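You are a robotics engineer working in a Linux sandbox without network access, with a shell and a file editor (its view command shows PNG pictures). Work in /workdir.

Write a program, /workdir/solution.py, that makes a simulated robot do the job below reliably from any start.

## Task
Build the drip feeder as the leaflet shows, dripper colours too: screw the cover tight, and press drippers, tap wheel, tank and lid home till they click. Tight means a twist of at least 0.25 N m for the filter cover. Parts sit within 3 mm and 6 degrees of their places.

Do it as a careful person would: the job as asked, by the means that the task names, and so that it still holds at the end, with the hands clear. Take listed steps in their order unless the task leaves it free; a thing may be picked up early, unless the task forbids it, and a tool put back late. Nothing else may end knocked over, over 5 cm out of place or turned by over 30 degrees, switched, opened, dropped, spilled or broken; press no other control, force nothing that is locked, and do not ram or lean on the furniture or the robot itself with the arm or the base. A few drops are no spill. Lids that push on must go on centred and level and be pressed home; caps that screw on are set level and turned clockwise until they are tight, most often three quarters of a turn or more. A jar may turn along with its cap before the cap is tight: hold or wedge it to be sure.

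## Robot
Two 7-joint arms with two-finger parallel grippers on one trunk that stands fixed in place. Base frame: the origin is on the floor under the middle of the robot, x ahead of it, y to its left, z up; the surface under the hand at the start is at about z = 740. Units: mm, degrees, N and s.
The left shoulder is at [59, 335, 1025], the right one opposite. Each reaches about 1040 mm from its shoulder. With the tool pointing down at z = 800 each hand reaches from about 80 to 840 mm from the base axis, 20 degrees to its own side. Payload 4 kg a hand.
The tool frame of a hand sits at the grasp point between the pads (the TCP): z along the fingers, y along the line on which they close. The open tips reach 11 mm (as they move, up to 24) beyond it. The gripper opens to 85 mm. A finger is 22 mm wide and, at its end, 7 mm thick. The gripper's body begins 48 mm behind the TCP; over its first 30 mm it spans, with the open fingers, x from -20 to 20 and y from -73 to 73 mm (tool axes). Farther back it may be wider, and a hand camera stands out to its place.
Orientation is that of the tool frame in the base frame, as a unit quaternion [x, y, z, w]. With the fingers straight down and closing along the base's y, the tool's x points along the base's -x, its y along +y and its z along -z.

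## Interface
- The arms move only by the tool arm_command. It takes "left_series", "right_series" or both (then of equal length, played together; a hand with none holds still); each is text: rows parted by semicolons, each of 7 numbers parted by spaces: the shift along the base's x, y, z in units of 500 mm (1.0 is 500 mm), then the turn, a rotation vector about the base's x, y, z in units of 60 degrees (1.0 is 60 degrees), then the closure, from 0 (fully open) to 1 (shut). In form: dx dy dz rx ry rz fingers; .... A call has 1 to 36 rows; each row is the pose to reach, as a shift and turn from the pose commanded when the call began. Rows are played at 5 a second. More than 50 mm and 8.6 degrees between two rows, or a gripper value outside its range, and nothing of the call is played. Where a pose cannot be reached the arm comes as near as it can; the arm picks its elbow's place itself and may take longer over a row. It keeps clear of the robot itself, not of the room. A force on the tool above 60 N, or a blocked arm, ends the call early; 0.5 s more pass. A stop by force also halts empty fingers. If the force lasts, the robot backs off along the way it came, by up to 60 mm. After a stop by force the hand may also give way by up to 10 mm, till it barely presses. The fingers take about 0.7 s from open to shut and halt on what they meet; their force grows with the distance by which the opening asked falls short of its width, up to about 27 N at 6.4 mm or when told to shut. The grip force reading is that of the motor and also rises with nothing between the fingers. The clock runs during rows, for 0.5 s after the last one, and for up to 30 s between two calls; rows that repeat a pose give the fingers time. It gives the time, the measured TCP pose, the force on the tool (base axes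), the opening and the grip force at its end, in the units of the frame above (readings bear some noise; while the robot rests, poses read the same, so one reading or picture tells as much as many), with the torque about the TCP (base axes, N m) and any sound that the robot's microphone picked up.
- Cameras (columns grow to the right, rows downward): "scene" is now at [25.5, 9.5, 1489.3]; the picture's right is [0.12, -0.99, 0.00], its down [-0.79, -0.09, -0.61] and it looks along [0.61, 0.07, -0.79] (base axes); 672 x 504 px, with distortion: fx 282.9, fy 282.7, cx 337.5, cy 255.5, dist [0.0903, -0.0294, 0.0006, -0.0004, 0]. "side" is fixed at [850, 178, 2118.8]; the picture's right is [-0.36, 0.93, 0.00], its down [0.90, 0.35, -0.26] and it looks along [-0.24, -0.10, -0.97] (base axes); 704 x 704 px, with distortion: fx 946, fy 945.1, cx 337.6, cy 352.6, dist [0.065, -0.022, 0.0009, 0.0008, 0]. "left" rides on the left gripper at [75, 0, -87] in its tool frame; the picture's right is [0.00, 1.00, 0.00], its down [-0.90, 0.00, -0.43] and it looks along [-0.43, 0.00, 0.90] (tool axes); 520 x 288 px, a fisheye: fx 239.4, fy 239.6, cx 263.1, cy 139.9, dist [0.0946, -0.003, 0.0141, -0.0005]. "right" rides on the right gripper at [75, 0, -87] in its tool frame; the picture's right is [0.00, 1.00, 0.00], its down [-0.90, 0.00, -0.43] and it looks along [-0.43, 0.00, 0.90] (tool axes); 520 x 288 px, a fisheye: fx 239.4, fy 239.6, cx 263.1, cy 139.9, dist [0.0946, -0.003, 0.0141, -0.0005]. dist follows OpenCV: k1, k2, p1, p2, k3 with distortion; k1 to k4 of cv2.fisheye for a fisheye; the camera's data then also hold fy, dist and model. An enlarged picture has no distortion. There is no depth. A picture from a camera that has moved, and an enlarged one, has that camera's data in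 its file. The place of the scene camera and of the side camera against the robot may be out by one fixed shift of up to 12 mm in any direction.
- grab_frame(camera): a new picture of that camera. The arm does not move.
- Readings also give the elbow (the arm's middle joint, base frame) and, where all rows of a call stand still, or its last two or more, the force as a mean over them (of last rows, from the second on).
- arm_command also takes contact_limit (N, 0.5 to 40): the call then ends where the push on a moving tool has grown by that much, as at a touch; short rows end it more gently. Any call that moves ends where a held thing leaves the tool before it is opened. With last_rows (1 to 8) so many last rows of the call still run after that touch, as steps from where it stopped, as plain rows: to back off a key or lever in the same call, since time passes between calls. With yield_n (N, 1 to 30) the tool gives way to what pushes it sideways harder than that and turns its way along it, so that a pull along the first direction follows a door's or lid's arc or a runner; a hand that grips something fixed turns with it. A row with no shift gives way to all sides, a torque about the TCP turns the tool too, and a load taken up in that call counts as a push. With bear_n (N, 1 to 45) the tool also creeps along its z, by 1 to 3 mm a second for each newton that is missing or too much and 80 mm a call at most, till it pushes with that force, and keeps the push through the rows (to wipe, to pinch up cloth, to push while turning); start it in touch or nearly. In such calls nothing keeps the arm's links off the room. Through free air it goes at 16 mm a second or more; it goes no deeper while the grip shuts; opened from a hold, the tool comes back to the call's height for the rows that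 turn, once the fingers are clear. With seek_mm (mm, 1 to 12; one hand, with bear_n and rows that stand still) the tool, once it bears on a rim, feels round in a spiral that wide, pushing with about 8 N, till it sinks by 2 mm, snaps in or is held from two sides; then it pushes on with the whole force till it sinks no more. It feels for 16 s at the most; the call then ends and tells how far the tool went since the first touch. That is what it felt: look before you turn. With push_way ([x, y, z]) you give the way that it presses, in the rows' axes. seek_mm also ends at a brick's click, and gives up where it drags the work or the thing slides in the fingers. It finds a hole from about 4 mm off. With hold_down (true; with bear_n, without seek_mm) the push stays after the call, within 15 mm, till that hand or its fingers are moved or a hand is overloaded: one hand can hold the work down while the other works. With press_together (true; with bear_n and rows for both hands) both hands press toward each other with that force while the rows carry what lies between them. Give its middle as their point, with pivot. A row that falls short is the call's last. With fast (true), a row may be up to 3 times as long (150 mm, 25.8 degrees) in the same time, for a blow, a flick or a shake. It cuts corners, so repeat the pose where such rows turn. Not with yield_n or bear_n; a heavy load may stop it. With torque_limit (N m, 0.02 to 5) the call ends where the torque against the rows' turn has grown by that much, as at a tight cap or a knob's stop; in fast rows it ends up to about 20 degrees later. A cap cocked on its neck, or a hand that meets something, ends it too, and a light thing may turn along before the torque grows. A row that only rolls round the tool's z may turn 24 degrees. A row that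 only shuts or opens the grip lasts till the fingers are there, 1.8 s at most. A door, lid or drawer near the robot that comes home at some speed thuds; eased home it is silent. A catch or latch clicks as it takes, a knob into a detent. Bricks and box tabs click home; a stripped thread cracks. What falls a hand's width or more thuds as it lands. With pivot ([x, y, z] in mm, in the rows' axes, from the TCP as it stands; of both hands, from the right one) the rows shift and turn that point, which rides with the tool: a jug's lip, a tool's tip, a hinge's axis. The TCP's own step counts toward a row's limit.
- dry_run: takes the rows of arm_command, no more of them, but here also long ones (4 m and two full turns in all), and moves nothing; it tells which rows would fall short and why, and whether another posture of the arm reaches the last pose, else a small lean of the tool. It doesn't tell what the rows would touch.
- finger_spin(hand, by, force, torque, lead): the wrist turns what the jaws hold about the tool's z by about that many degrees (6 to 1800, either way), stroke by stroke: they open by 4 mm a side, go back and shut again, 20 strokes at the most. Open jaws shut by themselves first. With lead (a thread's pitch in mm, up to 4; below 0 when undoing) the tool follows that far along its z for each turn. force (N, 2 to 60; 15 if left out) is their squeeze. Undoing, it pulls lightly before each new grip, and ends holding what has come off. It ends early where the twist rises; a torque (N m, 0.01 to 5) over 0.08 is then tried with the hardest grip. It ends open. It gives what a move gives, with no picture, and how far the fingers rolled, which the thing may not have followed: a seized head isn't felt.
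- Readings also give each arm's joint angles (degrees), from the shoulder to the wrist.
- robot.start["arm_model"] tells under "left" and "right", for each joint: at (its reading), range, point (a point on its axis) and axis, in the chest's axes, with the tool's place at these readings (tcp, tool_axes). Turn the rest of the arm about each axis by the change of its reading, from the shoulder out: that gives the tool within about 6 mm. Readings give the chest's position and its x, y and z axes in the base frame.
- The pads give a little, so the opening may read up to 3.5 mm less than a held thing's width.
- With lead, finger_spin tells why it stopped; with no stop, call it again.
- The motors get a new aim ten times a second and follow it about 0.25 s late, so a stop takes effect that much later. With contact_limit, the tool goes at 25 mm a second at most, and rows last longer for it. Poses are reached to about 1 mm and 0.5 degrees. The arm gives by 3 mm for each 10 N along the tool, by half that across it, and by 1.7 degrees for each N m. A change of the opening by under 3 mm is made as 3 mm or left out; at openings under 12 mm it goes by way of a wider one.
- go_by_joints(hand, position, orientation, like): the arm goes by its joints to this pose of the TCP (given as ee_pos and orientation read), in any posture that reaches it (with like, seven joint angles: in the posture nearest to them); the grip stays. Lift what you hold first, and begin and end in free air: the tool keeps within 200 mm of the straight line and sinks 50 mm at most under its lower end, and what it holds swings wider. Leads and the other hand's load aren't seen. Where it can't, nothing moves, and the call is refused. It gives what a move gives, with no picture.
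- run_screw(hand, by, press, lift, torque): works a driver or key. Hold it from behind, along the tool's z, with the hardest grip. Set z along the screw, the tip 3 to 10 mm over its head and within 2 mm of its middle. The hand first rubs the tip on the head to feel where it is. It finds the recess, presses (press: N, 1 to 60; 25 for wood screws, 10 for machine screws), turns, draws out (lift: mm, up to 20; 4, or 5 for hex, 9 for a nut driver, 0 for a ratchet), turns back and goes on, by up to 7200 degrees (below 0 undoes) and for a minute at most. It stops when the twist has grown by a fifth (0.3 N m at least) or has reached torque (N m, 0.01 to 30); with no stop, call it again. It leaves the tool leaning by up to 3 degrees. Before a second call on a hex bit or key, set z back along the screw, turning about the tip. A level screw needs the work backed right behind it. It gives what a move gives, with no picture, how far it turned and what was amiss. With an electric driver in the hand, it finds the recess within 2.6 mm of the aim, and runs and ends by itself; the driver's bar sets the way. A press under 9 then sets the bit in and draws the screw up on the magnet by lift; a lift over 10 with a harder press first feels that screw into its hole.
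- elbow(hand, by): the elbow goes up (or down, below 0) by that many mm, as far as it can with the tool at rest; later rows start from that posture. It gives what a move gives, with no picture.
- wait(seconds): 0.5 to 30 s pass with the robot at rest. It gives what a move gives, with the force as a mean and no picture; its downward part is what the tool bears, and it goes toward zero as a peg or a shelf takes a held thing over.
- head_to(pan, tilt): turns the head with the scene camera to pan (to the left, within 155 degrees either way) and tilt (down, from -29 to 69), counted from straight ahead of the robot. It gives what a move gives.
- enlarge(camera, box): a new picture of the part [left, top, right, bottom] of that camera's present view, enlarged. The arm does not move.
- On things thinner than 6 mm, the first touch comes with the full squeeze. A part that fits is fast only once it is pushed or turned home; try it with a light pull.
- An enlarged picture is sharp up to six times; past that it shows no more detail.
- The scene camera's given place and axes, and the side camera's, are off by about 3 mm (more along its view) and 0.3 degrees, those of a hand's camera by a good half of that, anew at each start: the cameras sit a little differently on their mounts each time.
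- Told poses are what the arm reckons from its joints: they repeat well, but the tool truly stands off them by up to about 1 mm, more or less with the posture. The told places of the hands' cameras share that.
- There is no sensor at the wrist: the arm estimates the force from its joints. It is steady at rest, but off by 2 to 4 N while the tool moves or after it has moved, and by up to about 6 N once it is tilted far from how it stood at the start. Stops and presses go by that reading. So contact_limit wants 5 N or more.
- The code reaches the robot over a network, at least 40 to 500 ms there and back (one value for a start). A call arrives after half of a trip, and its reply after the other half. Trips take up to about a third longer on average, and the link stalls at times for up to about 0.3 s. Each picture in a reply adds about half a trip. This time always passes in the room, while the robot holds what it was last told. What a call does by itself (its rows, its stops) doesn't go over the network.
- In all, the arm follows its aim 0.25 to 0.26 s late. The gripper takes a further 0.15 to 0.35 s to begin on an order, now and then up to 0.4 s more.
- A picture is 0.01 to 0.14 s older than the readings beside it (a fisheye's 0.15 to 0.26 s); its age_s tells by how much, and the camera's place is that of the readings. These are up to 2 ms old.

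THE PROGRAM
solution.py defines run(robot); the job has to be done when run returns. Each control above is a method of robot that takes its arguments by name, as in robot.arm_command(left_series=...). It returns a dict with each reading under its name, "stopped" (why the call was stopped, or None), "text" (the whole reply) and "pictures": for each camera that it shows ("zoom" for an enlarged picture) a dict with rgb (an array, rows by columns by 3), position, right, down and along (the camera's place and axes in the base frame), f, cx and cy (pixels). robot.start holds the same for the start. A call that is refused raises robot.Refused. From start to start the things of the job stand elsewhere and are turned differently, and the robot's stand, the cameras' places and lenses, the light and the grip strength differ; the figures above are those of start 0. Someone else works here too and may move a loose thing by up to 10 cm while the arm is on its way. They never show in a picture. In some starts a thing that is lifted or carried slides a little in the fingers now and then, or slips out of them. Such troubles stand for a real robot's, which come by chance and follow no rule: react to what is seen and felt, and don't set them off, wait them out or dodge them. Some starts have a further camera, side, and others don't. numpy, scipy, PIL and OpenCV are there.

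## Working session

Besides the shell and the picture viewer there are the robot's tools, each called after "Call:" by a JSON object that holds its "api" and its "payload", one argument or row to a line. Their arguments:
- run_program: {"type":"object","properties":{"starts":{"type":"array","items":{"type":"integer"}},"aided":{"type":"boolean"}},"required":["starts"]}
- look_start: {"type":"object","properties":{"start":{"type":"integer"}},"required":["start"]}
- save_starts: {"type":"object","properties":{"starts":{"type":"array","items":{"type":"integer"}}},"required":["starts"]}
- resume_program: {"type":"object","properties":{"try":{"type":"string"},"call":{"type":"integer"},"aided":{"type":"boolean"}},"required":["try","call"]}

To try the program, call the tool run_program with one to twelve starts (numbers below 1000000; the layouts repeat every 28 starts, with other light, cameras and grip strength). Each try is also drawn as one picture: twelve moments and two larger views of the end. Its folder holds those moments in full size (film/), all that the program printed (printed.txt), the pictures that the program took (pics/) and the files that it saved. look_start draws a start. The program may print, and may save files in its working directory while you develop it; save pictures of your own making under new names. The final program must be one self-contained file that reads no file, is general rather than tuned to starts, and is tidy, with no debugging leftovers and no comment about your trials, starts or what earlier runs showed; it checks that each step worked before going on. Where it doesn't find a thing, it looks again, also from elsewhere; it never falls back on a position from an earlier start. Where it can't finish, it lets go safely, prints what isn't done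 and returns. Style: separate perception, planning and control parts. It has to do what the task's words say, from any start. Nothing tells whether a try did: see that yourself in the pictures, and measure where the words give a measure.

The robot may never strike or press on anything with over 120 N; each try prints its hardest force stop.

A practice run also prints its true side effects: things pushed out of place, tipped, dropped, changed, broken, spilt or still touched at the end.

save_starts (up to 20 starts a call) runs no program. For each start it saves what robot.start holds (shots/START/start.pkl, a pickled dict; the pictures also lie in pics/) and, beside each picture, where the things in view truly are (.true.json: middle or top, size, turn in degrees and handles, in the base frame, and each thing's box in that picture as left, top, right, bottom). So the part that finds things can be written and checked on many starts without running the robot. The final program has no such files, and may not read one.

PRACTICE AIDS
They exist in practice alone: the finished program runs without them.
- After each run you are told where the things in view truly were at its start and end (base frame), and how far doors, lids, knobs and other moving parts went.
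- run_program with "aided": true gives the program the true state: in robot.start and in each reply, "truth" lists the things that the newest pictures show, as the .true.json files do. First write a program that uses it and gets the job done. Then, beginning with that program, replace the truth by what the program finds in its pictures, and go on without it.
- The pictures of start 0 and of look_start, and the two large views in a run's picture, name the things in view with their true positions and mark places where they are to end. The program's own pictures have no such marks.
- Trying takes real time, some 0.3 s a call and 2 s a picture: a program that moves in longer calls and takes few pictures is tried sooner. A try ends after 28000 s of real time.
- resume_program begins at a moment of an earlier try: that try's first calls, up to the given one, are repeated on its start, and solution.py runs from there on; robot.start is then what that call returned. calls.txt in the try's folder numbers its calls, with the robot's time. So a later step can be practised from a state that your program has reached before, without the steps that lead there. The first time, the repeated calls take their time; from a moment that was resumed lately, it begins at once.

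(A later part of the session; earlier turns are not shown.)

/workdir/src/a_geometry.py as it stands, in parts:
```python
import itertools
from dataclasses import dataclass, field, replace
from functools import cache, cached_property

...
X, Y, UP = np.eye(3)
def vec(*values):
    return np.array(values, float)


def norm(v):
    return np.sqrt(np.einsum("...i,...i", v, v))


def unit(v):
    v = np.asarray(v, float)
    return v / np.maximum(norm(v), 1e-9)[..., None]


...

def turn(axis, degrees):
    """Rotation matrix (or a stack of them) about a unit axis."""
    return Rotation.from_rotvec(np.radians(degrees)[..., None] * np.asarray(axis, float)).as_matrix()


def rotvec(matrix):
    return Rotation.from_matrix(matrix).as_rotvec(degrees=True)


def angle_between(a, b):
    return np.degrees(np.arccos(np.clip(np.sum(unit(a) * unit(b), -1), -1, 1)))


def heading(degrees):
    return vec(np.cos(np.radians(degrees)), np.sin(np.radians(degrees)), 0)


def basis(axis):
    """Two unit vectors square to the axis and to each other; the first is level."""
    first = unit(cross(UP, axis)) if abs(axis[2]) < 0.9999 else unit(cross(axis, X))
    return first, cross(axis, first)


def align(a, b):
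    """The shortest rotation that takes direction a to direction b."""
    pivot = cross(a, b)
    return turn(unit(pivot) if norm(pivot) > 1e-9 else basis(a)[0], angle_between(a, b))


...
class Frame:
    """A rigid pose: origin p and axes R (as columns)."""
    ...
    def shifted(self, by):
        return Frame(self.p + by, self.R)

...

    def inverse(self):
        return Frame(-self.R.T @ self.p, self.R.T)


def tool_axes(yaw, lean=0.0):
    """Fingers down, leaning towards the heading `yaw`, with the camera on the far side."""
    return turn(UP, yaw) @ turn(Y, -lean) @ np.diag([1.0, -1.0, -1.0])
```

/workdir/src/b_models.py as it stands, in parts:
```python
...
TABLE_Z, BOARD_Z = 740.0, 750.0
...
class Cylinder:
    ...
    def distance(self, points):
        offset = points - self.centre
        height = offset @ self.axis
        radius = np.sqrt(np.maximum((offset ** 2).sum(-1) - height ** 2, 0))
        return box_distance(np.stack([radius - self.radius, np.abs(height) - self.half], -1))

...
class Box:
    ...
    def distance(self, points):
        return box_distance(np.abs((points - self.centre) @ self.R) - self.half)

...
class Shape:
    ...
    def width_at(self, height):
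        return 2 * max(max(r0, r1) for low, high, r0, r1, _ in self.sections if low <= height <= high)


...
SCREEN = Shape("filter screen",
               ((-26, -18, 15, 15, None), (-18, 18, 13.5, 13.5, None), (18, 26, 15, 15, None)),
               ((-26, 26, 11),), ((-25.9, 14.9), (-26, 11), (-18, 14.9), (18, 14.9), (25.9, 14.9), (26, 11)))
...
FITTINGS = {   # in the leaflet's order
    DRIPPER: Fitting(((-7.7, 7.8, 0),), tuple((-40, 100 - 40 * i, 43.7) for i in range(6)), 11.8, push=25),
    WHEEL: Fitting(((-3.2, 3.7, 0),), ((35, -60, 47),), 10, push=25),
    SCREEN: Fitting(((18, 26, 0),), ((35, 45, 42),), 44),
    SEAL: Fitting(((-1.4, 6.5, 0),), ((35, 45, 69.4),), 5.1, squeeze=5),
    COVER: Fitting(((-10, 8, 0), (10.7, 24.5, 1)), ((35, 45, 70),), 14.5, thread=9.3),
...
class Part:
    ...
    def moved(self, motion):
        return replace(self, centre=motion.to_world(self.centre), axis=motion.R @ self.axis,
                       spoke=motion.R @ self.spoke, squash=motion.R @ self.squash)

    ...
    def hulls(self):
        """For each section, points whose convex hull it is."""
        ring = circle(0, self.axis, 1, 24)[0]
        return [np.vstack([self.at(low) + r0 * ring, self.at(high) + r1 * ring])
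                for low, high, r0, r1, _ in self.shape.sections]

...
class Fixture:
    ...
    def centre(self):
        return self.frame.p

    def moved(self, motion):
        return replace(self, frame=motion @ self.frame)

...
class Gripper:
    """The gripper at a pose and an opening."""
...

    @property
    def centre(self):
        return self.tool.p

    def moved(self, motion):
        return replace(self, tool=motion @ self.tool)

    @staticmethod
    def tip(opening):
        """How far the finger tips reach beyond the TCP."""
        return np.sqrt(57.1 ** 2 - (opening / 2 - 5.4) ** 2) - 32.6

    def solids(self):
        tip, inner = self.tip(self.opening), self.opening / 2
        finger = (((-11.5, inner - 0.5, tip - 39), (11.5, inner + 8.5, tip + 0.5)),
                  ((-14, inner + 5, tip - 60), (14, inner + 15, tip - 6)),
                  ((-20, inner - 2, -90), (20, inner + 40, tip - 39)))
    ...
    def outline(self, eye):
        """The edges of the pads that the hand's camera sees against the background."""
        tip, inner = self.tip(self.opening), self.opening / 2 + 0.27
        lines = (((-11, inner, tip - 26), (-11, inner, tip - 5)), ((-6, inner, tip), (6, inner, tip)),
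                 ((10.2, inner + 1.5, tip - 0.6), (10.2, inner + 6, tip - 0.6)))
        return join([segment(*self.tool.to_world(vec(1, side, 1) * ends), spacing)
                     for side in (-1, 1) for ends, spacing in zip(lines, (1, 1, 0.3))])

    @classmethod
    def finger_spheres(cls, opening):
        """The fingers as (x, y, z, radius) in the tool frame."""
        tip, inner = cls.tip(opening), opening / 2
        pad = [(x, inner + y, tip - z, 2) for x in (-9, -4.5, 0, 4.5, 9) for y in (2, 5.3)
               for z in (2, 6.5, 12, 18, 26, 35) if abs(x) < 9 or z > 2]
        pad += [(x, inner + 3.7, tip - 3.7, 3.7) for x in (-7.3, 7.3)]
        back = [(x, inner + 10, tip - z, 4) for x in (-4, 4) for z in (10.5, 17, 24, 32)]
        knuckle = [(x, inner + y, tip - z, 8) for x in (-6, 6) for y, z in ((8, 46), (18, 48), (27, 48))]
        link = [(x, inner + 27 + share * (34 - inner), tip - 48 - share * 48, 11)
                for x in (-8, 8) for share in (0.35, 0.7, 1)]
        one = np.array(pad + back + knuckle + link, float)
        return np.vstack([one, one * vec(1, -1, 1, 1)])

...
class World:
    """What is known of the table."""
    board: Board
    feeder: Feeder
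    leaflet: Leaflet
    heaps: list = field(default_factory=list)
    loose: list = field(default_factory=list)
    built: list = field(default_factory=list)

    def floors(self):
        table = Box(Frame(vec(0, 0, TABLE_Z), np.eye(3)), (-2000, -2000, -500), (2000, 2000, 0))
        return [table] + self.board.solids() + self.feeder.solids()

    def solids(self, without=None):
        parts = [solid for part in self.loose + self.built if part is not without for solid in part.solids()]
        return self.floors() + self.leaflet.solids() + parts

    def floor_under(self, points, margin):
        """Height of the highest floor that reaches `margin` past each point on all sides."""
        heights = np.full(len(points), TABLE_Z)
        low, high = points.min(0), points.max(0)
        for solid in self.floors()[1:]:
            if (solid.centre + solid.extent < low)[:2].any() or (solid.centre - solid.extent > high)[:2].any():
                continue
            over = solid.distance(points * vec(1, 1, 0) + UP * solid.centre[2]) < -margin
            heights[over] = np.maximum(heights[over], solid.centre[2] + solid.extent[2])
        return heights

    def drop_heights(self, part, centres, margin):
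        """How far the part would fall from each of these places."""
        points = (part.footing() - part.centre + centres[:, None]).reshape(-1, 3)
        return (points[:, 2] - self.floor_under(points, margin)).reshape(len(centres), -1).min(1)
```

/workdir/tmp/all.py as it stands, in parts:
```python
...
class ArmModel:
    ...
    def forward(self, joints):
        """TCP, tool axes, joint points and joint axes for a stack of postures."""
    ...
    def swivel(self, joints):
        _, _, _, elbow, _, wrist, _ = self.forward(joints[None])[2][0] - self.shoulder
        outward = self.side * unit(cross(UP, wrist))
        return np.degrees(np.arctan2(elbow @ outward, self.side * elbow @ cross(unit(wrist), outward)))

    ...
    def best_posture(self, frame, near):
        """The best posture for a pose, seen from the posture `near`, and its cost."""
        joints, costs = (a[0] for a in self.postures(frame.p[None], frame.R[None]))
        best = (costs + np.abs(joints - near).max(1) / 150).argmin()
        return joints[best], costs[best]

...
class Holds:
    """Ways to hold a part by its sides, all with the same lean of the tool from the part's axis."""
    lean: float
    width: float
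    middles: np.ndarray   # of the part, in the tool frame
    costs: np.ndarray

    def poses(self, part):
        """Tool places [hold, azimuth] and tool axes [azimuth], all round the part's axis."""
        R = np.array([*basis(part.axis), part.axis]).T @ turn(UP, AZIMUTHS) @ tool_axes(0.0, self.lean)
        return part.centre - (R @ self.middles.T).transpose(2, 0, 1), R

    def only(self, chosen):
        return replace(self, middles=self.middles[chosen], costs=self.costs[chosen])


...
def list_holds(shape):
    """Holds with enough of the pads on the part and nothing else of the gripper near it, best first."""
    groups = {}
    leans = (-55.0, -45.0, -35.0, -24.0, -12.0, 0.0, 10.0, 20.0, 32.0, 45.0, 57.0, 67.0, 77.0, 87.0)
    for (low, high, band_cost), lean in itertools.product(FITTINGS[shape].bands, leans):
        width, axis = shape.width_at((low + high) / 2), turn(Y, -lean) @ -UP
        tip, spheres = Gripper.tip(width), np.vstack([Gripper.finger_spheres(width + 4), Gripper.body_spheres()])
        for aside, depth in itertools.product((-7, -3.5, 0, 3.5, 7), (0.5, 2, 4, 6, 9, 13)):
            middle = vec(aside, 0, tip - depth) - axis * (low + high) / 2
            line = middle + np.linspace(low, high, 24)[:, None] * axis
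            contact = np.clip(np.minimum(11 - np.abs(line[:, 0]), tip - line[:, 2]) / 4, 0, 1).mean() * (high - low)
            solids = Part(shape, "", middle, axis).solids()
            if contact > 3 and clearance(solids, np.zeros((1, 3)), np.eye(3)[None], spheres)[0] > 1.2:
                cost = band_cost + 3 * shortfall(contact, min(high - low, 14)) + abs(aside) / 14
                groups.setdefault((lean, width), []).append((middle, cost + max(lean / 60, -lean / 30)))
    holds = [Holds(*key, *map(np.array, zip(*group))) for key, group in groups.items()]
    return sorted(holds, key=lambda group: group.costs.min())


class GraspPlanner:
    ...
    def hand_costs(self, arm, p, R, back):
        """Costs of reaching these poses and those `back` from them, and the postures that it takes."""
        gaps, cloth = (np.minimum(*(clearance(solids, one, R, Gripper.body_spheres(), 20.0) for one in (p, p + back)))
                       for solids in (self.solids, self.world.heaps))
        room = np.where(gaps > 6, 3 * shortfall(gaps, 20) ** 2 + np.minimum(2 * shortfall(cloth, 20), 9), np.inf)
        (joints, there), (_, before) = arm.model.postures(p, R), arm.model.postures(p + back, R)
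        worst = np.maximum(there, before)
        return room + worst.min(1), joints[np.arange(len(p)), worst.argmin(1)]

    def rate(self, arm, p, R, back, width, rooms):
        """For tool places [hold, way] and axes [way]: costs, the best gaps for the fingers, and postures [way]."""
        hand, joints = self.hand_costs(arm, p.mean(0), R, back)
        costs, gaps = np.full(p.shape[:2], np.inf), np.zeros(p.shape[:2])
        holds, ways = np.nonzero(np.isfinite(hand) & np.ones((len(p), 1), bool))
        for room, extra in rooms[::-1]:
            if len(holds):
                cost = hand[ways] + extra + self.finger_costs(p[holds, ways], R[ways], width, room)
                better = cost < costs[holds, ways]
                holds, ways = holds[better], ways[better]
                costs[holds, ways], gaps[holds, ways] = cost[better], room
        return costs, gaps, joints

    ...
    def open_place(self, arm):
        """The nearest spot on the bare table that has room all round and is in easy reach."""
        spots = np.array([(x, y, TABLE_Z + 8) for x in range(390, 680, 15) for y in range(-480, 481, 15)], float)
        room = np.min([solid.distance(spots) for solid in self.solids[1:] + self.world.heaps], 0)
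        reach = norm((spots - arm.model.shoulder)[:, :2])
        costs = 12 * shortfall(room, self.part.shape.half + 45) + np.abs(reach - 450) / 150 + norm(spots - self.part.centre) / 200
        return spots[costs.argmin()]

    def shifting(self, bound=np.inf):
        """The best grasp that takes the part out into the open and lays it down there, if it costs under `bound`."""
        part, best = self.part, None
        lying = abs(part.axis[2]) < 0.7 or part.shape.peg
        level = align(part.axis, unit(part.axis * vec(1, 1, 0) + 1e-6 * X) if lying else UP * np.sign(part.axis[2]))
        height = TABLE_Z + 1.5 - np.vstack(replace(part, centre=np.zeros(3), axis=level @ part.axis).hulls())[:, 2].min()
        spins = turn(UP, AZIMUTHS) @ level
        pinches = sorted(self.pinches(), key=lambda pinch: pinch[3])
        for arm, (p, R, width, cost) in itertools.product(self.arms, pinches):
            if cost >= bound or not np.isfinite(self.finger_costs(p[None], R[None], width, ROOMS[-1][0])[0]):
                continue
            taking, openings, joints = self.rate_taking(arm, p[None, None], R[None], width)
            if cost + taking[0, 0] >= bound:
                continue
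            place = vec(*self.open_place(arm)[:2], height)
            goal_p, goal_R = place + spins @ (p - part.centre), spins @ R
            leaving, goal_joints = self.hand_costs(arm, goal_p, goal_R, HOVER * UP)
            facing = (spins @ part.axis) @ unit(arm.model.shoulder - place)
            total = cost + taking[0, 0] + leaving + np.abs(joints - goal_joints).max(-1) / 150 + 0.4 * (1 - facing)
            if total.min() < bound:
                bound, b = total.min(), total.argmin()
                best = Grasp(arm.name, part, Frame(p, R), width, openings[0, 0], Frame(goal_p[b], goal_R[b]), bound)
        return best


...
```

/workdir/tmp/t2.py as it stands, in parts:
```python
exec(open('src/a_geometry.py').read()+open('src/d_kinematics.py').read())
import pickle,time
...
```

View /workdir/tmp/m1.png

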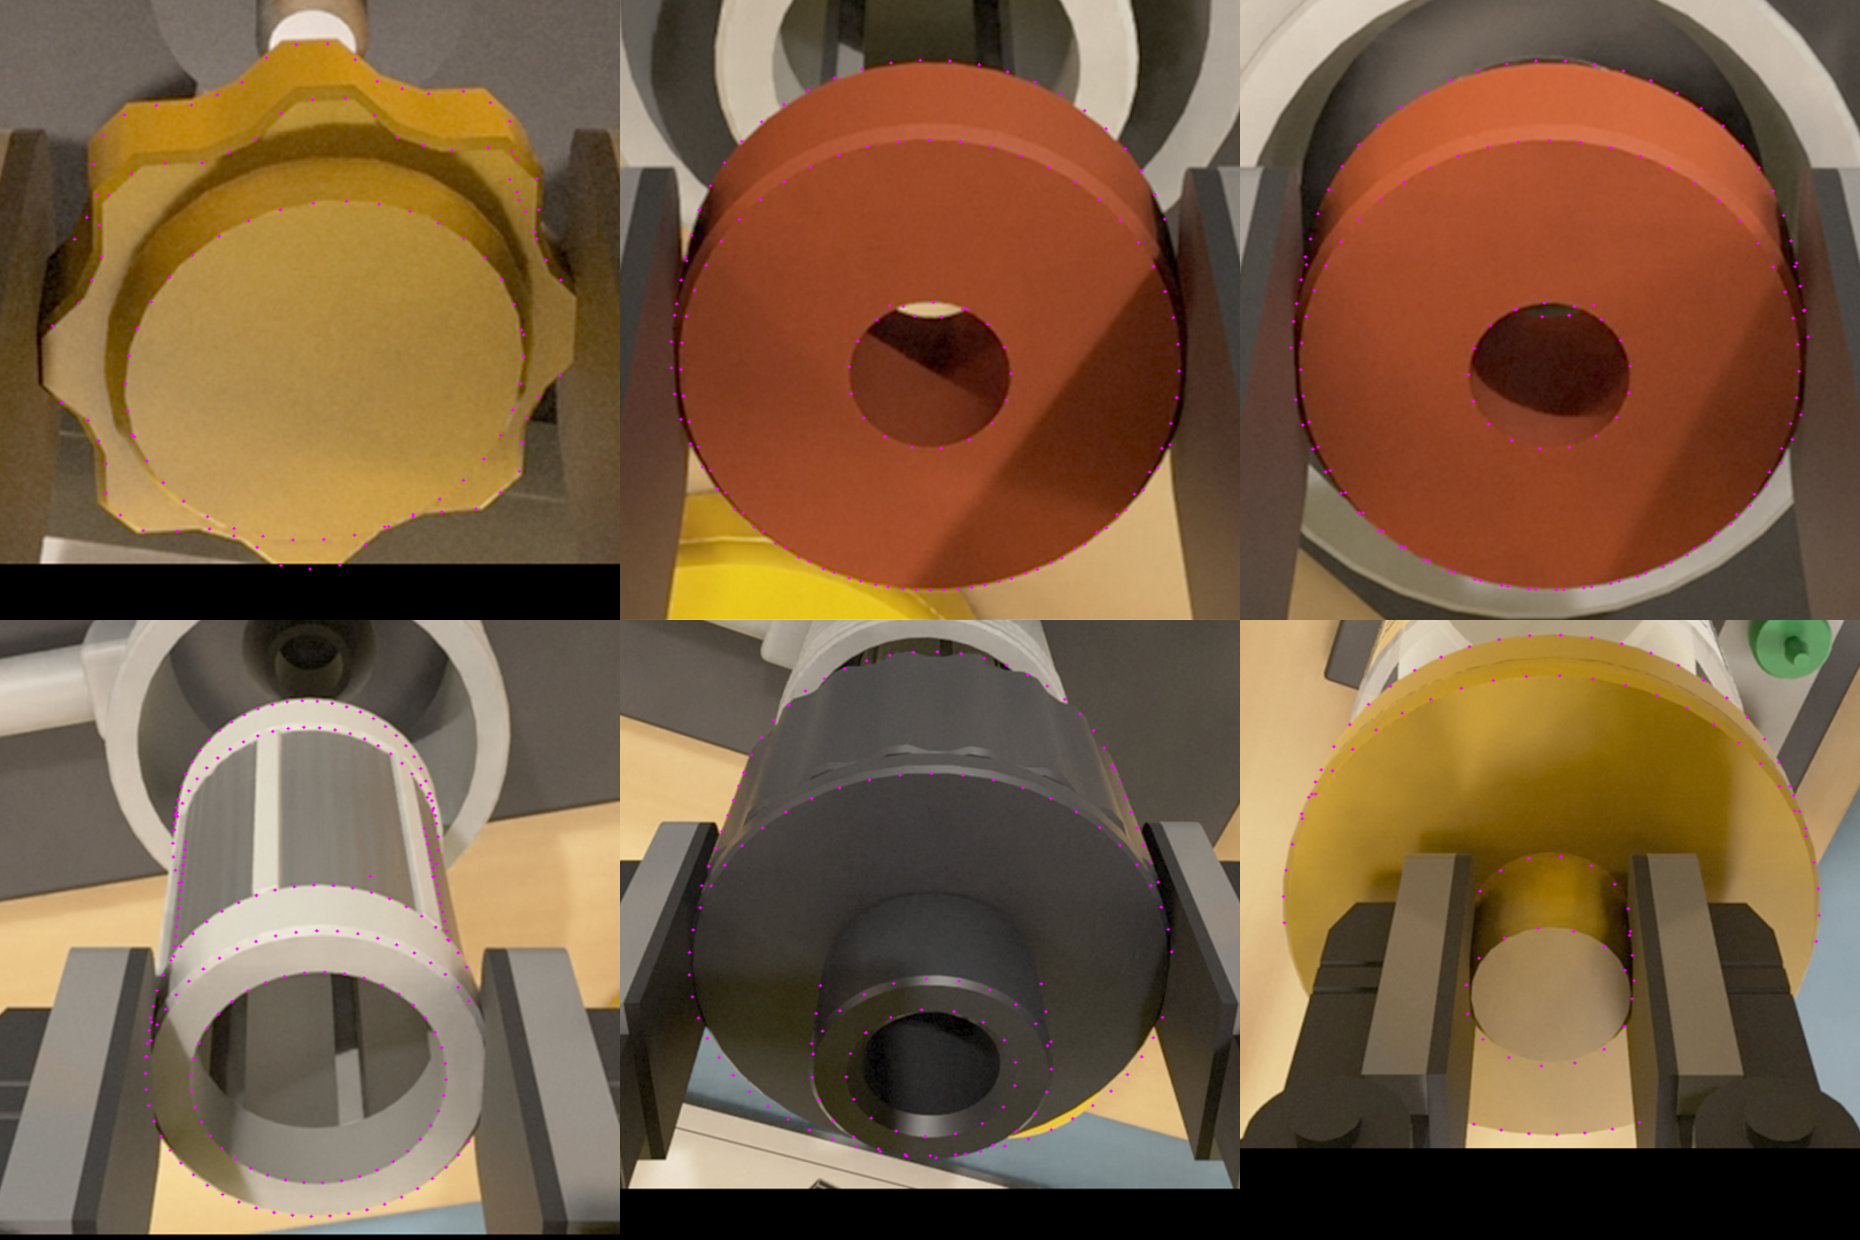

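```bash
cd /workdir && mkdir -p old && cp -r src old/src_v1 && python3 - <<'E'
def edit(path,pairs):
    s=open(path).read()
    for a,b in pairs:
        if isinstance(a,tuple):
            i=s.index(a[0]); j=s.index(a[1],i) if a[1] else len(s); s=s[:i]+b+s[j:]
        else:
            assert s.count(a)==1,(s.count(a),a); s=s.replace(a,b)
    open(path,'w').write(s)
import inspect
open('tmp/ed.py','w').write('''def edit(path,pairs):
    path=path if '/' in path else '/workdir/src/'+path
    s=open(path).read()
    for a,b in pairs:
        if isinstance(a,tuple):
            i=s.index(a[0]); j=s.index(a[1],i) if a[1] else len(s); s=s[:i]+b+s[j:]
        else:
            assert s.count(a)==1,(s.count(a),a); s=s.replace(a,b)
    open(path,'w').write(s)
''')
edit('src/a_geometry.py',[('import itertools\n','import itertools\nfrom collections import Counter\n'),
('''    def inverse(self):
        return Frame(-self.R.T @ self.p, self.R.T)
''','''    def inverse(self):
        return Frame(-self.R.T @ self.p, self.R.T)

    def is_near(self, other, distance, degrees):
        return norm(self.p - other.p) < distance and turn_between(self.R, other.R) < degrees
'''),
('def heading(degrees):','''def turn_between(a, b):
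    """The angle of the rotation between two sets of axes (or stacks of them)."""
    return np.degrees(np.arccos(np.clip(((a * b).sum((-2, -1)) - 1) / 2, -1, 1)))


def heading(degrees):''')])
edit('src/b_models.py',[
('''    built: list = field(default_factory=list)
''','''    built: list = field(default_factory=list)
    seats: list = field(default_factory=list)     # the parts still to be built in, each at its place
    shunned: list = field(default_factory=list)   # tool poses that have led to trouble

    def missing(self):
        """The kinds of the parts that are still needed and not known to lie anywhere."""
        return list((Counter(seat.kind for seat in self.seats) - Counter(part.kind for part in self.loose)).elements())

    def take_in(self, found):
        """Parts that were found replace those known so far; the ones not seen are kept."""
        known, self.loose = self.loose, list(found)
        for part in known:
            if part.kind in self.missing() and all(norm(part.centre - new.centre) > 20 for new in found):
                self.loose.append(part)

    def move_feeder(self, feeder):
        motion = feeder.frame @ self.feeder.frame.inverse()
        self.feeder = feeder
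        self.built, self.seats = ([part.moved(motion) for part in parts] for parts in (self.built, self.seats))
'''),
('''    @staticmethod
    def body_spheres():''','''    @classmethod
    def spheres(cls, opening):
        return np.vstack([cls.finger_spheres(opening), cls.body_spheres()])

    @staticmethod
    def body_spheres():'''),
])
E
cat > src/e1_paths.py <<'E'


# ----------------------------------------------------------------------------------------
# Planning: free space and paths
# ----------------------------------------------------------------------------------------

ARCHES = np.array([(0, 0, 0), (0, 0, 30), (0, 0, 70), (-40, 0, 120), (-100, 0, 60), (-120, 0, 180)], float)
PATH_ROOM = 22.0   # the gap that a travelling hand keeps


def parking_place(side):
    return vec(380, 560 * side, 1000)


def obstacles(world, model, without=None):
    """The solids that this arm must keep off, the other, parked hand among them."""
    parked = Cylinder(parking_place(-model.side) + 200 * UP, UP, 220, 100)
    return world.solids(without) + [parked]


def clearance(solids, p, R, spheres, cap=30.0):
    """Least gap (up to `cap`) between the solids and spheres carried by each of the tool poses."""
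    points = (spheres[:, :3] @ R.transpose(0, 2, 1) + p[:, None]).reshape(-1, 3)
    radii = np.tile(spheres[:, 3], len(p))
    gaps = np.full(len(points), cap)
    low, high = (points - radii[:, None]).min(0) - cap, (points + radii[:, None]).max(0) + cap
    for solid in solids:
        if (solid.centre + solid.extent > low).all() and (solid.centre - solid.extent < high).all():
            near = np.flatnonzero(points[:, 2] - radii - cap < solid.centre[2] + solid.extent[2])
            gaps[near] = np.minimum(gaps[near], solid.distance(points[near]) - radii[near])
    return gaps.reshape(len(p), -1).min(1)


def shortfall(value, wanted):
    """0 when a clearance is as wanted, 1 when there is none."""
    return np.clip(1 - value / wanted, 0, None)


def part_spheres(part):
    """Spheres that enclose a part."""
    shape = part.shape
    heights = np.linspace(-1, 1, 5) * max(shape.half - shape.radius / 2, 0)
    return np.array([(*part.at(h), 1.15 * shape.radius) for h in heights])


def path_shares():
    """Along a fine path: how much of the way is done, and how much of the arch is risen."""
    share = np.linspace(0, 1, 121)
    return share * share * (3 - 2 * share), np.sin(np.pi / 2 * np.clip(np.minimum(share, 1 - share) / 0.3, 0, 1))


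def straight_path(start, goal, long_way):
    """Tool poses of a straight travel that rolls the short or the long way round."""
    swing = align(start.R[:, 2], goal.R[:, 2])
    twist = rotvec(start.R.T @ swing.T @ goal.R)[2]
    twist -= 360 * np.sign(twist) * long_way
    travel, _ = path_shares()
    return start.p + np.outer(travel, goal.p - start.p), turns(np.outer(travel, rotvec(swing))) @ start.R @ turn(UP, travel * twist)


def joint_path(model, joints, end, start, goal):
    """Tool poses of a travel on which all joints move evenly."""
    travel, _ = path_shares()
    p, R, _, _ = model.forward(joints + np.outer(travel, end - joints))
    p += np.outer(1 - travel, start.p - p[0]) + np.outer(travel, goal.p - p[-1])
    return p, turns(np.outer(1 - travel, rotvec(start.R @ R[0].T)) + np.outer(travel, rotvec(goal.R @ R[-1].T))) @ R


def space_rows(p, R, step=46.0, turn_step=8.2):
    """Pick from a fine path the poses that make rows of even length, gentler at both ends."""
    length = np.r_[0, np.cumsum(np.maximum(norm(np.diff(p, axis=0)) / step, turn_between(R[1:], R[:-1]) / turn_step))]
    ease = min(0.4, length[-1] / 3)
    marks = np.r_[np.linspace(ease, length[-1] - ease, int(np.ceil(length[-1] - 2 * ease)) + 1), length[-1]]
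    at = np.interp(marks, length, np.arange(len(p)))
    before = np.minimum(at.astype(int), len(p) - 2)
    return [Frame(p[i] + s * (p[i + 1] - p[i]), turns(s * rotvec(R[i + 1] @ R[i].T)) @ R[i])
            for i, s in zip(before, at - before)]


class PathPlanner:
    """Finds clear ways that an arm can follow; `spheres` stand for its hand and what that holds."""

    def __init__(self, model, solids, spheres):
        self.model, self.solids, self.spheres = model, solids, spheres

    def gaps(self, p, R):
        return clearance(self.solids, p, R, self.spheres)

    def follow(self, joints, rows):
        """The posture in which the rows leave the arm, or None if it cannot follow them."""
        for row in rows:
            joints = self.model.follow(joints, row)
            if joints is None:
                break
        return joints

    def arched(self, joints, p, R):
        """The rows of the lowest arch of a path that is clear and can be followed, and the posture at its end."""
        ends, tries = self.gaps(p[[0, -1]], R[[0, -1]]), 0
        for lift in ARCHES:
            raised = p + np.outer(path_shares()[1], lift)
            needed = np.minimum(ends[0] + norm(raised - p[0]) / 8, ends[1] + norm(raised - p[-1]) / 8) - 1
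            if tries < 3 and (self.gaps(raised[::2], R[::2]) >= np.minimum(needed[::2], PATH_ROOM)).all():
                rows, tries = space_rows(raised, R), tries + 1
                posture = self.follow(joints, rows)
                if posture is not None:
                    return rows, posture
        return None, None

    def legs(self, joints, start, goal):
        """Direct ways into a fair posture as (rows, posture at the end), best first."""
        model, found = self.model, []
        end, fair = model.best_posture(goal, joints)
        for path in (straight_path(start, goal, False), straight_path(start, goal, True),
                     joint_path(model, joints, end, start, goal)):
            rows, posture = self.arched(joints, *path)
            excess = model.cost(posture, model.swivel(posture)) - min(fair, 6) if rows else np.inf
            if excess < 3.5:
                found.append((excess + len(rows) / 15, rows, posture))
                if found[-1][0] < 2.2:
                    break
        return [leg[1:] for leg in sorted(found, key=lambda leg: leg[0])]

    def waypoints(self, start, goal):
        """Free poses to go by when there is no direct way: backed off from either end, then out in the open."""
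        poses = [end.shifted(rise * UP - back * end.R[:, 2]) for back, rise in ((70, 30), (20, 110)) for end in (start, goal)]
        places = vec(500, 200 * self.model.side, 1020), vec(620, 380 * self.model.side, 1020)
        poses += [Frame(place, R) for place in places for R in (goal.R, start.R)]
        poses += [Frame(place, tool_axes(yaw, lean)) for lean in (0.0, 45.0, -45.0) for place in places
                  for yaw in (0.0, 90.0, 270.0, 180.0)]
        return [pose for pose in poses if self.gaps(pose.p[None], pose.R[None])[0] > 10]

    def routes(self, joints, start, goal):
        """The rows of ways to the goal, the direct ones first."""
        for rows, _ in self.legs(joints, start, goal):
            yield rows
        for waypoint in self.waypoints(start, goal):
            for first, posture in self.legs(joints, start, waypoint):
                for second, _ in self.legs(posture, waypoint, goal):
                    yield first + second

    def way_out(self, joints, start):
        """The straight shift that best takes the hand clear of what it has let go."""
        shares, back = np.linspace(0.15, 1, 7), -start.R[:, 2]

        def merit(shift):
            gaps = self.gaps(start.p + np.outer(shares, shift), np.tile(start.R, (len(shares), 1, 1)))
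            reachable = self.follow(joints, [start.shifted(shift * share) for share in shares[::3]]) is not None
            return 5 * min(gaps.min(), 3) + gaps[-1] + 30 * reachable

        inward = unit(self.model.shoulder - start.p)
        return max((60 * unit(way) for way in (back, back + UP, UP, UP + back + inward / 2, back + inward / 2)), key=merit)
E
python3 - <<'E'
import sys; sys.path.insert(0,'/workdir/tmp')
from ed import edit
edit('a_geometry.py',[('''def turn(axis, degrees):
    """Rotation matrix (or a stack of them) about a unit axis."""
    return Rotation.from_rotvec(np.radians(degrees)[..., None] * np.asarray(axis, float)).as_matrix()
''','''def turns(vectors):
    """Rotation matrix (or a stack of them) of a rotation vector."""
    return Rotation.from_rotvec(vectors, degrees=True).as_matrix()


def turn(axis, degrees):
    return turns(np.asarray(degrees, float)[..., None] * axis)
''')])
E
cat > src/e2_grasps.py <<'E'


# ----------------------------------------------------------------------------------------
# Planning: grasps
# ----------------------------------------------------------------------------------------

STANDOFF = 70.0     # how far back from a grasp the hand stops to look
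HOVER = 22.0        # how far above its mate's rim a part is held to be lined up
FINGER_ROOM = 3.0   # how far each finger opens to let go
ROOMS = ((8.0, 0.0), (5.0, 0.5), (2.8, 1.5))   # gaps for the open fingers beside a part, and their costs
AZIMUTHS = np.arange(0.0, 360.0, 10.0)


@dataclass(eq=False)
class Holds:
    """Ways to hold a part by its sides, all with the same lean of the tool from the part's axis."""
    lean: float
    width: float
    middles: np.ndarray   # of the part, in the tool frame
    costs: np.ndarray

    def poses(self, part):
        """Tool places [hold, azimuth] and tool axes [azimuth], all round the part's axis."""
        R = np.array([*basis(part.axis), part.axis]).T @ turn(UP, AZIMUTHS) @ tool_axes(0.0, self.lean)
        return part.centre - (R @ self.middles.T).transpose(2, 0, 1), R

    def only(self, chosen):
        return replace(self, middles=self.middles[chosen], costs=self.costs[chosen])


@dataclass
class Grasp:
    """Which arm takes a part and where, how wide it opens for it, and where it takes it to."""
    arm: object
    part: Part
    tool: Frame
    width: float
    opening: float
    goal: Frame
    seat: Part   # None if the part is only laid out in the open
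    cost: float

    @property
    def standoff(self):
        return self.tool.shifted(-STANDOFF * self.tool.R[:, 2])


@cache
def list_holds(shape):
    """Holds with enough of the pads on the part and nothing else of the gripper near it, best first."""
    groups = {}
    leans = (-55.0, -45.0, -35.0, -24.0, -12.0, 0.0, 10.0, 20.0, 32.0, 45.0, 57.0, 67.0, 77.0, 87.0)
    for (low, high, band_cost), lean in itertools.product(FITTINGS[shape].bands, leans):
        width, axis = shape.width_at((low + high) / 2), turn(Y, -lean) @ -UP
        tip, spheres = Gripper.tip(width), Gripper.spheres(width + 4)
        for aside, depth in itertools.product((-7, -3.5, 0, 3.5, 7), (0.5, 2, 4, 6, 9, 13)):
            middle = vec(aside, 0, tip - depth) - axis * (low + high) / 2
            line = middle + np.linspace(low, high, 24)[:, None] * axis
            contact = np.clip(np.minimum(11 - np.abs(line[:, 0]), tip - line[:, 2]) / 4, 0, 1).mean() * (high - low)
            solids = Part(shape, "", middle, axis).solids()
            if contact > 3 and clearance(solids, np.zeros((1, 3)), np.eye(3)[None], spheres)[0] > 1.2:
                cost = band_cost + 3 * shortfall(contact, min(high - low, 14)) + abs(aside) / 14
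                groups.setdefault((lean, width), []).append((middle, cost + max(lean / 60, -lean / 30)))
    holds = [Holds(*key, *map(np.array, zip(*group))) for key, group in groups.items()]
    return sorted(holds, key=lambda group: group.costs.min())


def list_pinches(part):
    """Poses in which level fingers close on two opposite spots of a part: (cost, pose, width), best first."""
    rims = np.array(part.hulls()).reshape(-1, 2, 24, 3)
    points = np.vstack([(rims[:, 0] + share * (rims[:, 1] - rims[:, 0])).reshape(-1, 3) for share in np.linspace(0, 1, 11)])
    pinches = []
    for yaw, lean in itertools.product(AZIMUTHS, (0.0, 20.0, -20.0, 40.0, -40.0, 55.0, 68.0)):
        R = tool_axes(yaw, lean)
        local = (points - part.centre) @ R
        for aside, depth in itertools.product((0, -4, 4, -7, 7), (3, 5, 7.5)):
            between = local[(np.abs(local[:, 0] - aside) < 11) & (local[:, 2] < depth)]
            low, high = (between[np.abs(between[:, 1] - end) < 0.3].mean(0)
                         for end in (between[:, 1].min(), between[:, 1].max()))
            width, middle, skew = high[1] - low[1], (low + high) / 2, angle_between(high - low, Y)
            inset = min(min(11 - abs(spot[0] - aside), depth - spot[2]) for spot in (low, high))
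            if width < 72 and skew < 55 and inset > 0.5:
                cost = skew / 12 + max(skew - 35, 0) / 3 + norm(middle[::2]) / 8 + 3 * shortfall(inset, 5) + abs(lean) / 40
                pinches.append((cost, Frame(part.centre + R @ vec(aside, middle[1], depth - Gripper.tip(width)), R), width))
    return sorted(pinches, key=lambda pinch: pinch[0])


def resting_cost(shape, axis):
    """How far a part that is let go with its axis like this is from resting in a handy way."""
    tilt = angle_between(axis, UP)
    lying = np.abs(tilt - 90) / 15
    if shape.long:
        return lying if shape.peg else np.minimum(lying, (90 - np.abs(tilt - 90)) / 5)
    return np.where(tilt < 65, tilt / 15, 5 + np.maximum(tilt - 90, 0) / 4)


class GraspPlanner:
    """Weighs the ways in which one arm can move one part: by room for the hand, posture and the way to go."""

    def __init__(self, world, arm, part):
        self.world, self.arm, self.part = world, arm, part
        self.solids = obstacles(world, arm.model, without=part)

    def finger_costs(self, p, R, width, room):
        spheres = np.vstack([Gripper.finger_spheres(opening) for opening in (width, min(width + 2 * room, 85))])
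        gaps, cloth = clearance(self.solids, p, R, spheres, 4.0), clearance(self.world.heaps, p, R, spheres, 8.0)
        return np.where(gaps > 0.7, 3 * shortfall(gaps, 4) ** 2 + np.minimum(3 * shortfall(cloth, 8), 9), np.inf)

    def hand_costs(self, p, R, back):
        """Costs of reaching these poses and those `back` from them, and the postures that it takes."""
        gaps, cloth = (np.minimum(*(clearance(solids, one, R, Gripper.body_spheres(), 20.0) for one in (p, p + back)))
                       for solids in (self.solids, self.world.heaps))
        costs = np.where(gaps > 6, 3 * shortfall(gaps, 20) ** 2 + np.minimum(2 * shortfall(cloth, 20), 9), np.inf)
        for pose in self.world.shunned:
            costs += 2.5 * (norm(p - pose.p) < 30) * (turn_between(R, pose.R) < 25)
        (joints, there), (_, before) = self.arm.model.postures(p, R), self.arm.model.postures(p + back, R)
        worst = np.maximum(there, before)
        return costs + worst.min(1), joints[np.arange(len(p)), worst.argmin(1)]

    def rate(self, p, R, back, width, rooms):
        """For tool places [hold, way] and axes [way]: costs, the best gaps for the fingers, and postures [way]."""
        hand, joints = self.hand_costs(p.mean(0), R, back)
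        costs, gaps = np.full(p.shape[:2], np.inf), np.zeros(p.shape[:2])
        holds, ways = np.nonzero(np.isfinite(hand) & np.ones((len(p), 1), bool))
        for room, extra in rooms[::-1]:
            if len(holds):
                cost = hand[ways] + extra + self.finger_costs(p[holds, ways], R[ways], width, room)
                better = cost < costs[holds, ways]
                holds, ways = holds[better], ways[better]
                costs[holds, ways], gaps[holds, ways] = cost[better], room
        return costs, gaps, joints

    def rate_taking(self, p, R, width):
        costs, gaps, joints = self.rate(p, R, -STANDOFF * R[:, :, 2], width, ROOMS)
        return costs + np.abs(joints - self.arm.joints).max(-1) / 200, np.minimum(width + 2 * gaps, 85), joints

    def rate_seating(self, p, R, width, seat):
        costs, _, joints = self.rate(p, R, (FITTINGS[seat.shape].entry + HOVER) * UP, width, [(FINGER_ROOM, 0.0)])
        return costs, joints

    def fitting(self, bound, like=None):
        """The best grasp that brings the part to its seat in one go, if it costs under `bound`.

        With `like`, only grasps with about the same tool axes are weighed.
        """
        part, best = self.part, None
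        seat = next(seat for seat in self.world.seats if seat.kind == part.kind)
        ends = [part, replace(part, axis=-part.axis)] if part.shape is SCREEN else [part]
        for holds, part in itertools.product(list_holds(seat.shape), ends):
            if holds.costs.min() >= bound:
                break
            holds = holds.only(holds.costs < bound)
            p, R = holds.poses(part)
            ways = R[:, 2, 2] < 0.2 if like is None else turn_between(R, like.tool.R) < 22
            if not ways.any():
                continue
            p, R = p[:, ways], R[ways]
            taking, openings, joints = self.rate_taking(p, R, holds.width)
            taking += holds.costs[:, None]
            chosen = np.flatnonzero(taking.min(1) < bound)
            if not len(chosen):
                continue
            goal_p, goal_R = holds.only(chosen).poses(seat)
            seating, goal_joints = self.rate_seating(goal_p, goal_R, holds.width, seat)
            total = taking[chosen, :, None] + seating[:, None] + np.abs(joints[:, None] - goal_joints).max(-1) / 150
            h, a, b = np.unravel_index(total.argmin(), total.shape)
            if total[h, a, b] < bound:
                bound = total[h, a, b]
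                best = Grasp(self.arm, part, Frame(p[chosen[h], a], R[a]), holds.width, openings[chosen[h], a],
                             Frame(goal_p[h, b], goal_R[b]), seat, bound)
        return best

    def seating(self, home, seat):
        """The best of the poses that `home` gives when turned round the seat, or None if none has room."""
        spins = turn(UP, AZIMUTHS)
        p, R = seat.centre + spins @ (home.p - seat.centre), spins @ home.R
        costs, joints = self.rate_seating(p[None], R, self.arm.opening, seat)
        costs = costs[0] + np.abs(joints - self.arm.joints).max(-1) / 60
        return Frame(p[costs.argmin()], R[costs.argmin()]) if np.isfinite(costs.min()) else None

    @cached_property
    def open_place(self):
        """The nearest spot on the bare table that has room all round and is in easy reach."""
        spots = np.array([(x, y, TABLE_Z + 8) for x in range(390, 680, 15) for y in range(-480, 481, 15)], float)
        room = np.min([solid.distance(spots) for solid in self.solids[1:] + self.world.heaps], 0)
        reach = norm((spots - self.arm.model.shoulder)[:, :2])
        costs = 12 * shortfall(room, self.part.shape.half + 45) + np.abs(reach - 450) / 150
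        return spots[(costs + norm(spots - self.part.centre) / 200).argmin()]

    def laying(self, tool, joints, width):
        """The best pose in which to let go of the part, held as by `tool`, in the open, and its cost."""
        load, place = self.part.moved(tool.inverse()), self.open_place
        tipped = np.array([tool_axes(0.0, lean) for lean in np.arange(-48.0, 73.0, 12.0)])
        resting = resting_cost(load.shape, tipped @ load.axis)
        best = None, np.inf
        for i in np.argsort(resting):
            if resting[i] < best[1]:
                rise = 1.5 - ((np.vstack(load.hulls()) - load.centre) @ tipped[i].T)[:, 2].min()
                R = turn(UP, AZIMUTHS) @ tipped[i]
                p = vec(*place[:2], TABLE_Z + rise) - R @ load.centre
                p[:, 2] += max(1.5 - clearance(self.solids[:1], p[:1], R[:1], Gripper.finger_spheres(width))[0], 0)
                costs, _, postures = self.rate(p[None], R, HOVER * UP, width, [(FINGER_ROOM, 0.0)])
                facing = R @ load.axis @ unit(self.arm.model.shoulder - place)
                costs = costs[0] + resting[i] + np.abs(joints - postures).max(-1) / 150 + 0.4 * (1 - facing)
                if costs.min() < best[1]:
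                    best = Frame(p[costs.argmin()], R[costs.argmin()]), costs.min()
        return best

    def shifting(self, bound, like=None):
        """The best grasp that takes the part out into the open and lays it down there, if it costs under `bound`."""
        best = None
        for cost, tool, width in list_pinches(self.part):
            p, R = tool.p[None], tool.R[None]
            if cost + 1 >= bound:
                break
            if (like and turn_between(tool.R, like.tool.R) > 22) or np.isinf(self.finger_costs(p, R, width, ROOMS[-1][0])):
                continue
            taking, openings, joints = self.rate_taking(p[None], R, width)
            cost += taking[0, 0]
            if cost + 1 < bound:
                goal, laying = self.laying(tool, joints[0], width)
                if cost + laying < bound:
                    bound = cost + laying
                    best = Grasp(self.arm, self.part, tool, width, openings[0, 0], goal, None, bound)
        return best


def plan_next_grasp(world, arms, patience):
    """The best grasp towards the next step of the leaflet, or None.

    A part goes straight to its seat if that is easy, and else into the open first.
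    `patience` tells how often that has been done in vain.
    """
    planners = [GraspPlanner(world, arm, part) for part in world.loose if part.shape is world.seats[0].shape for arm in arms]
    for way, bound in ((GraspPlanner.fitting, 8.5 + 3 * patience), (GraspPlanner.shifting, 12),
                       (GraspPlanner.fitting, 25), (GraspPlanner.shifting, 35)):
        best = None
        for planner in planners:
            best = way(planner, best.cost if best else bound) or best
        if best:
            return best
    return None
E
```

```text
(no output)
```

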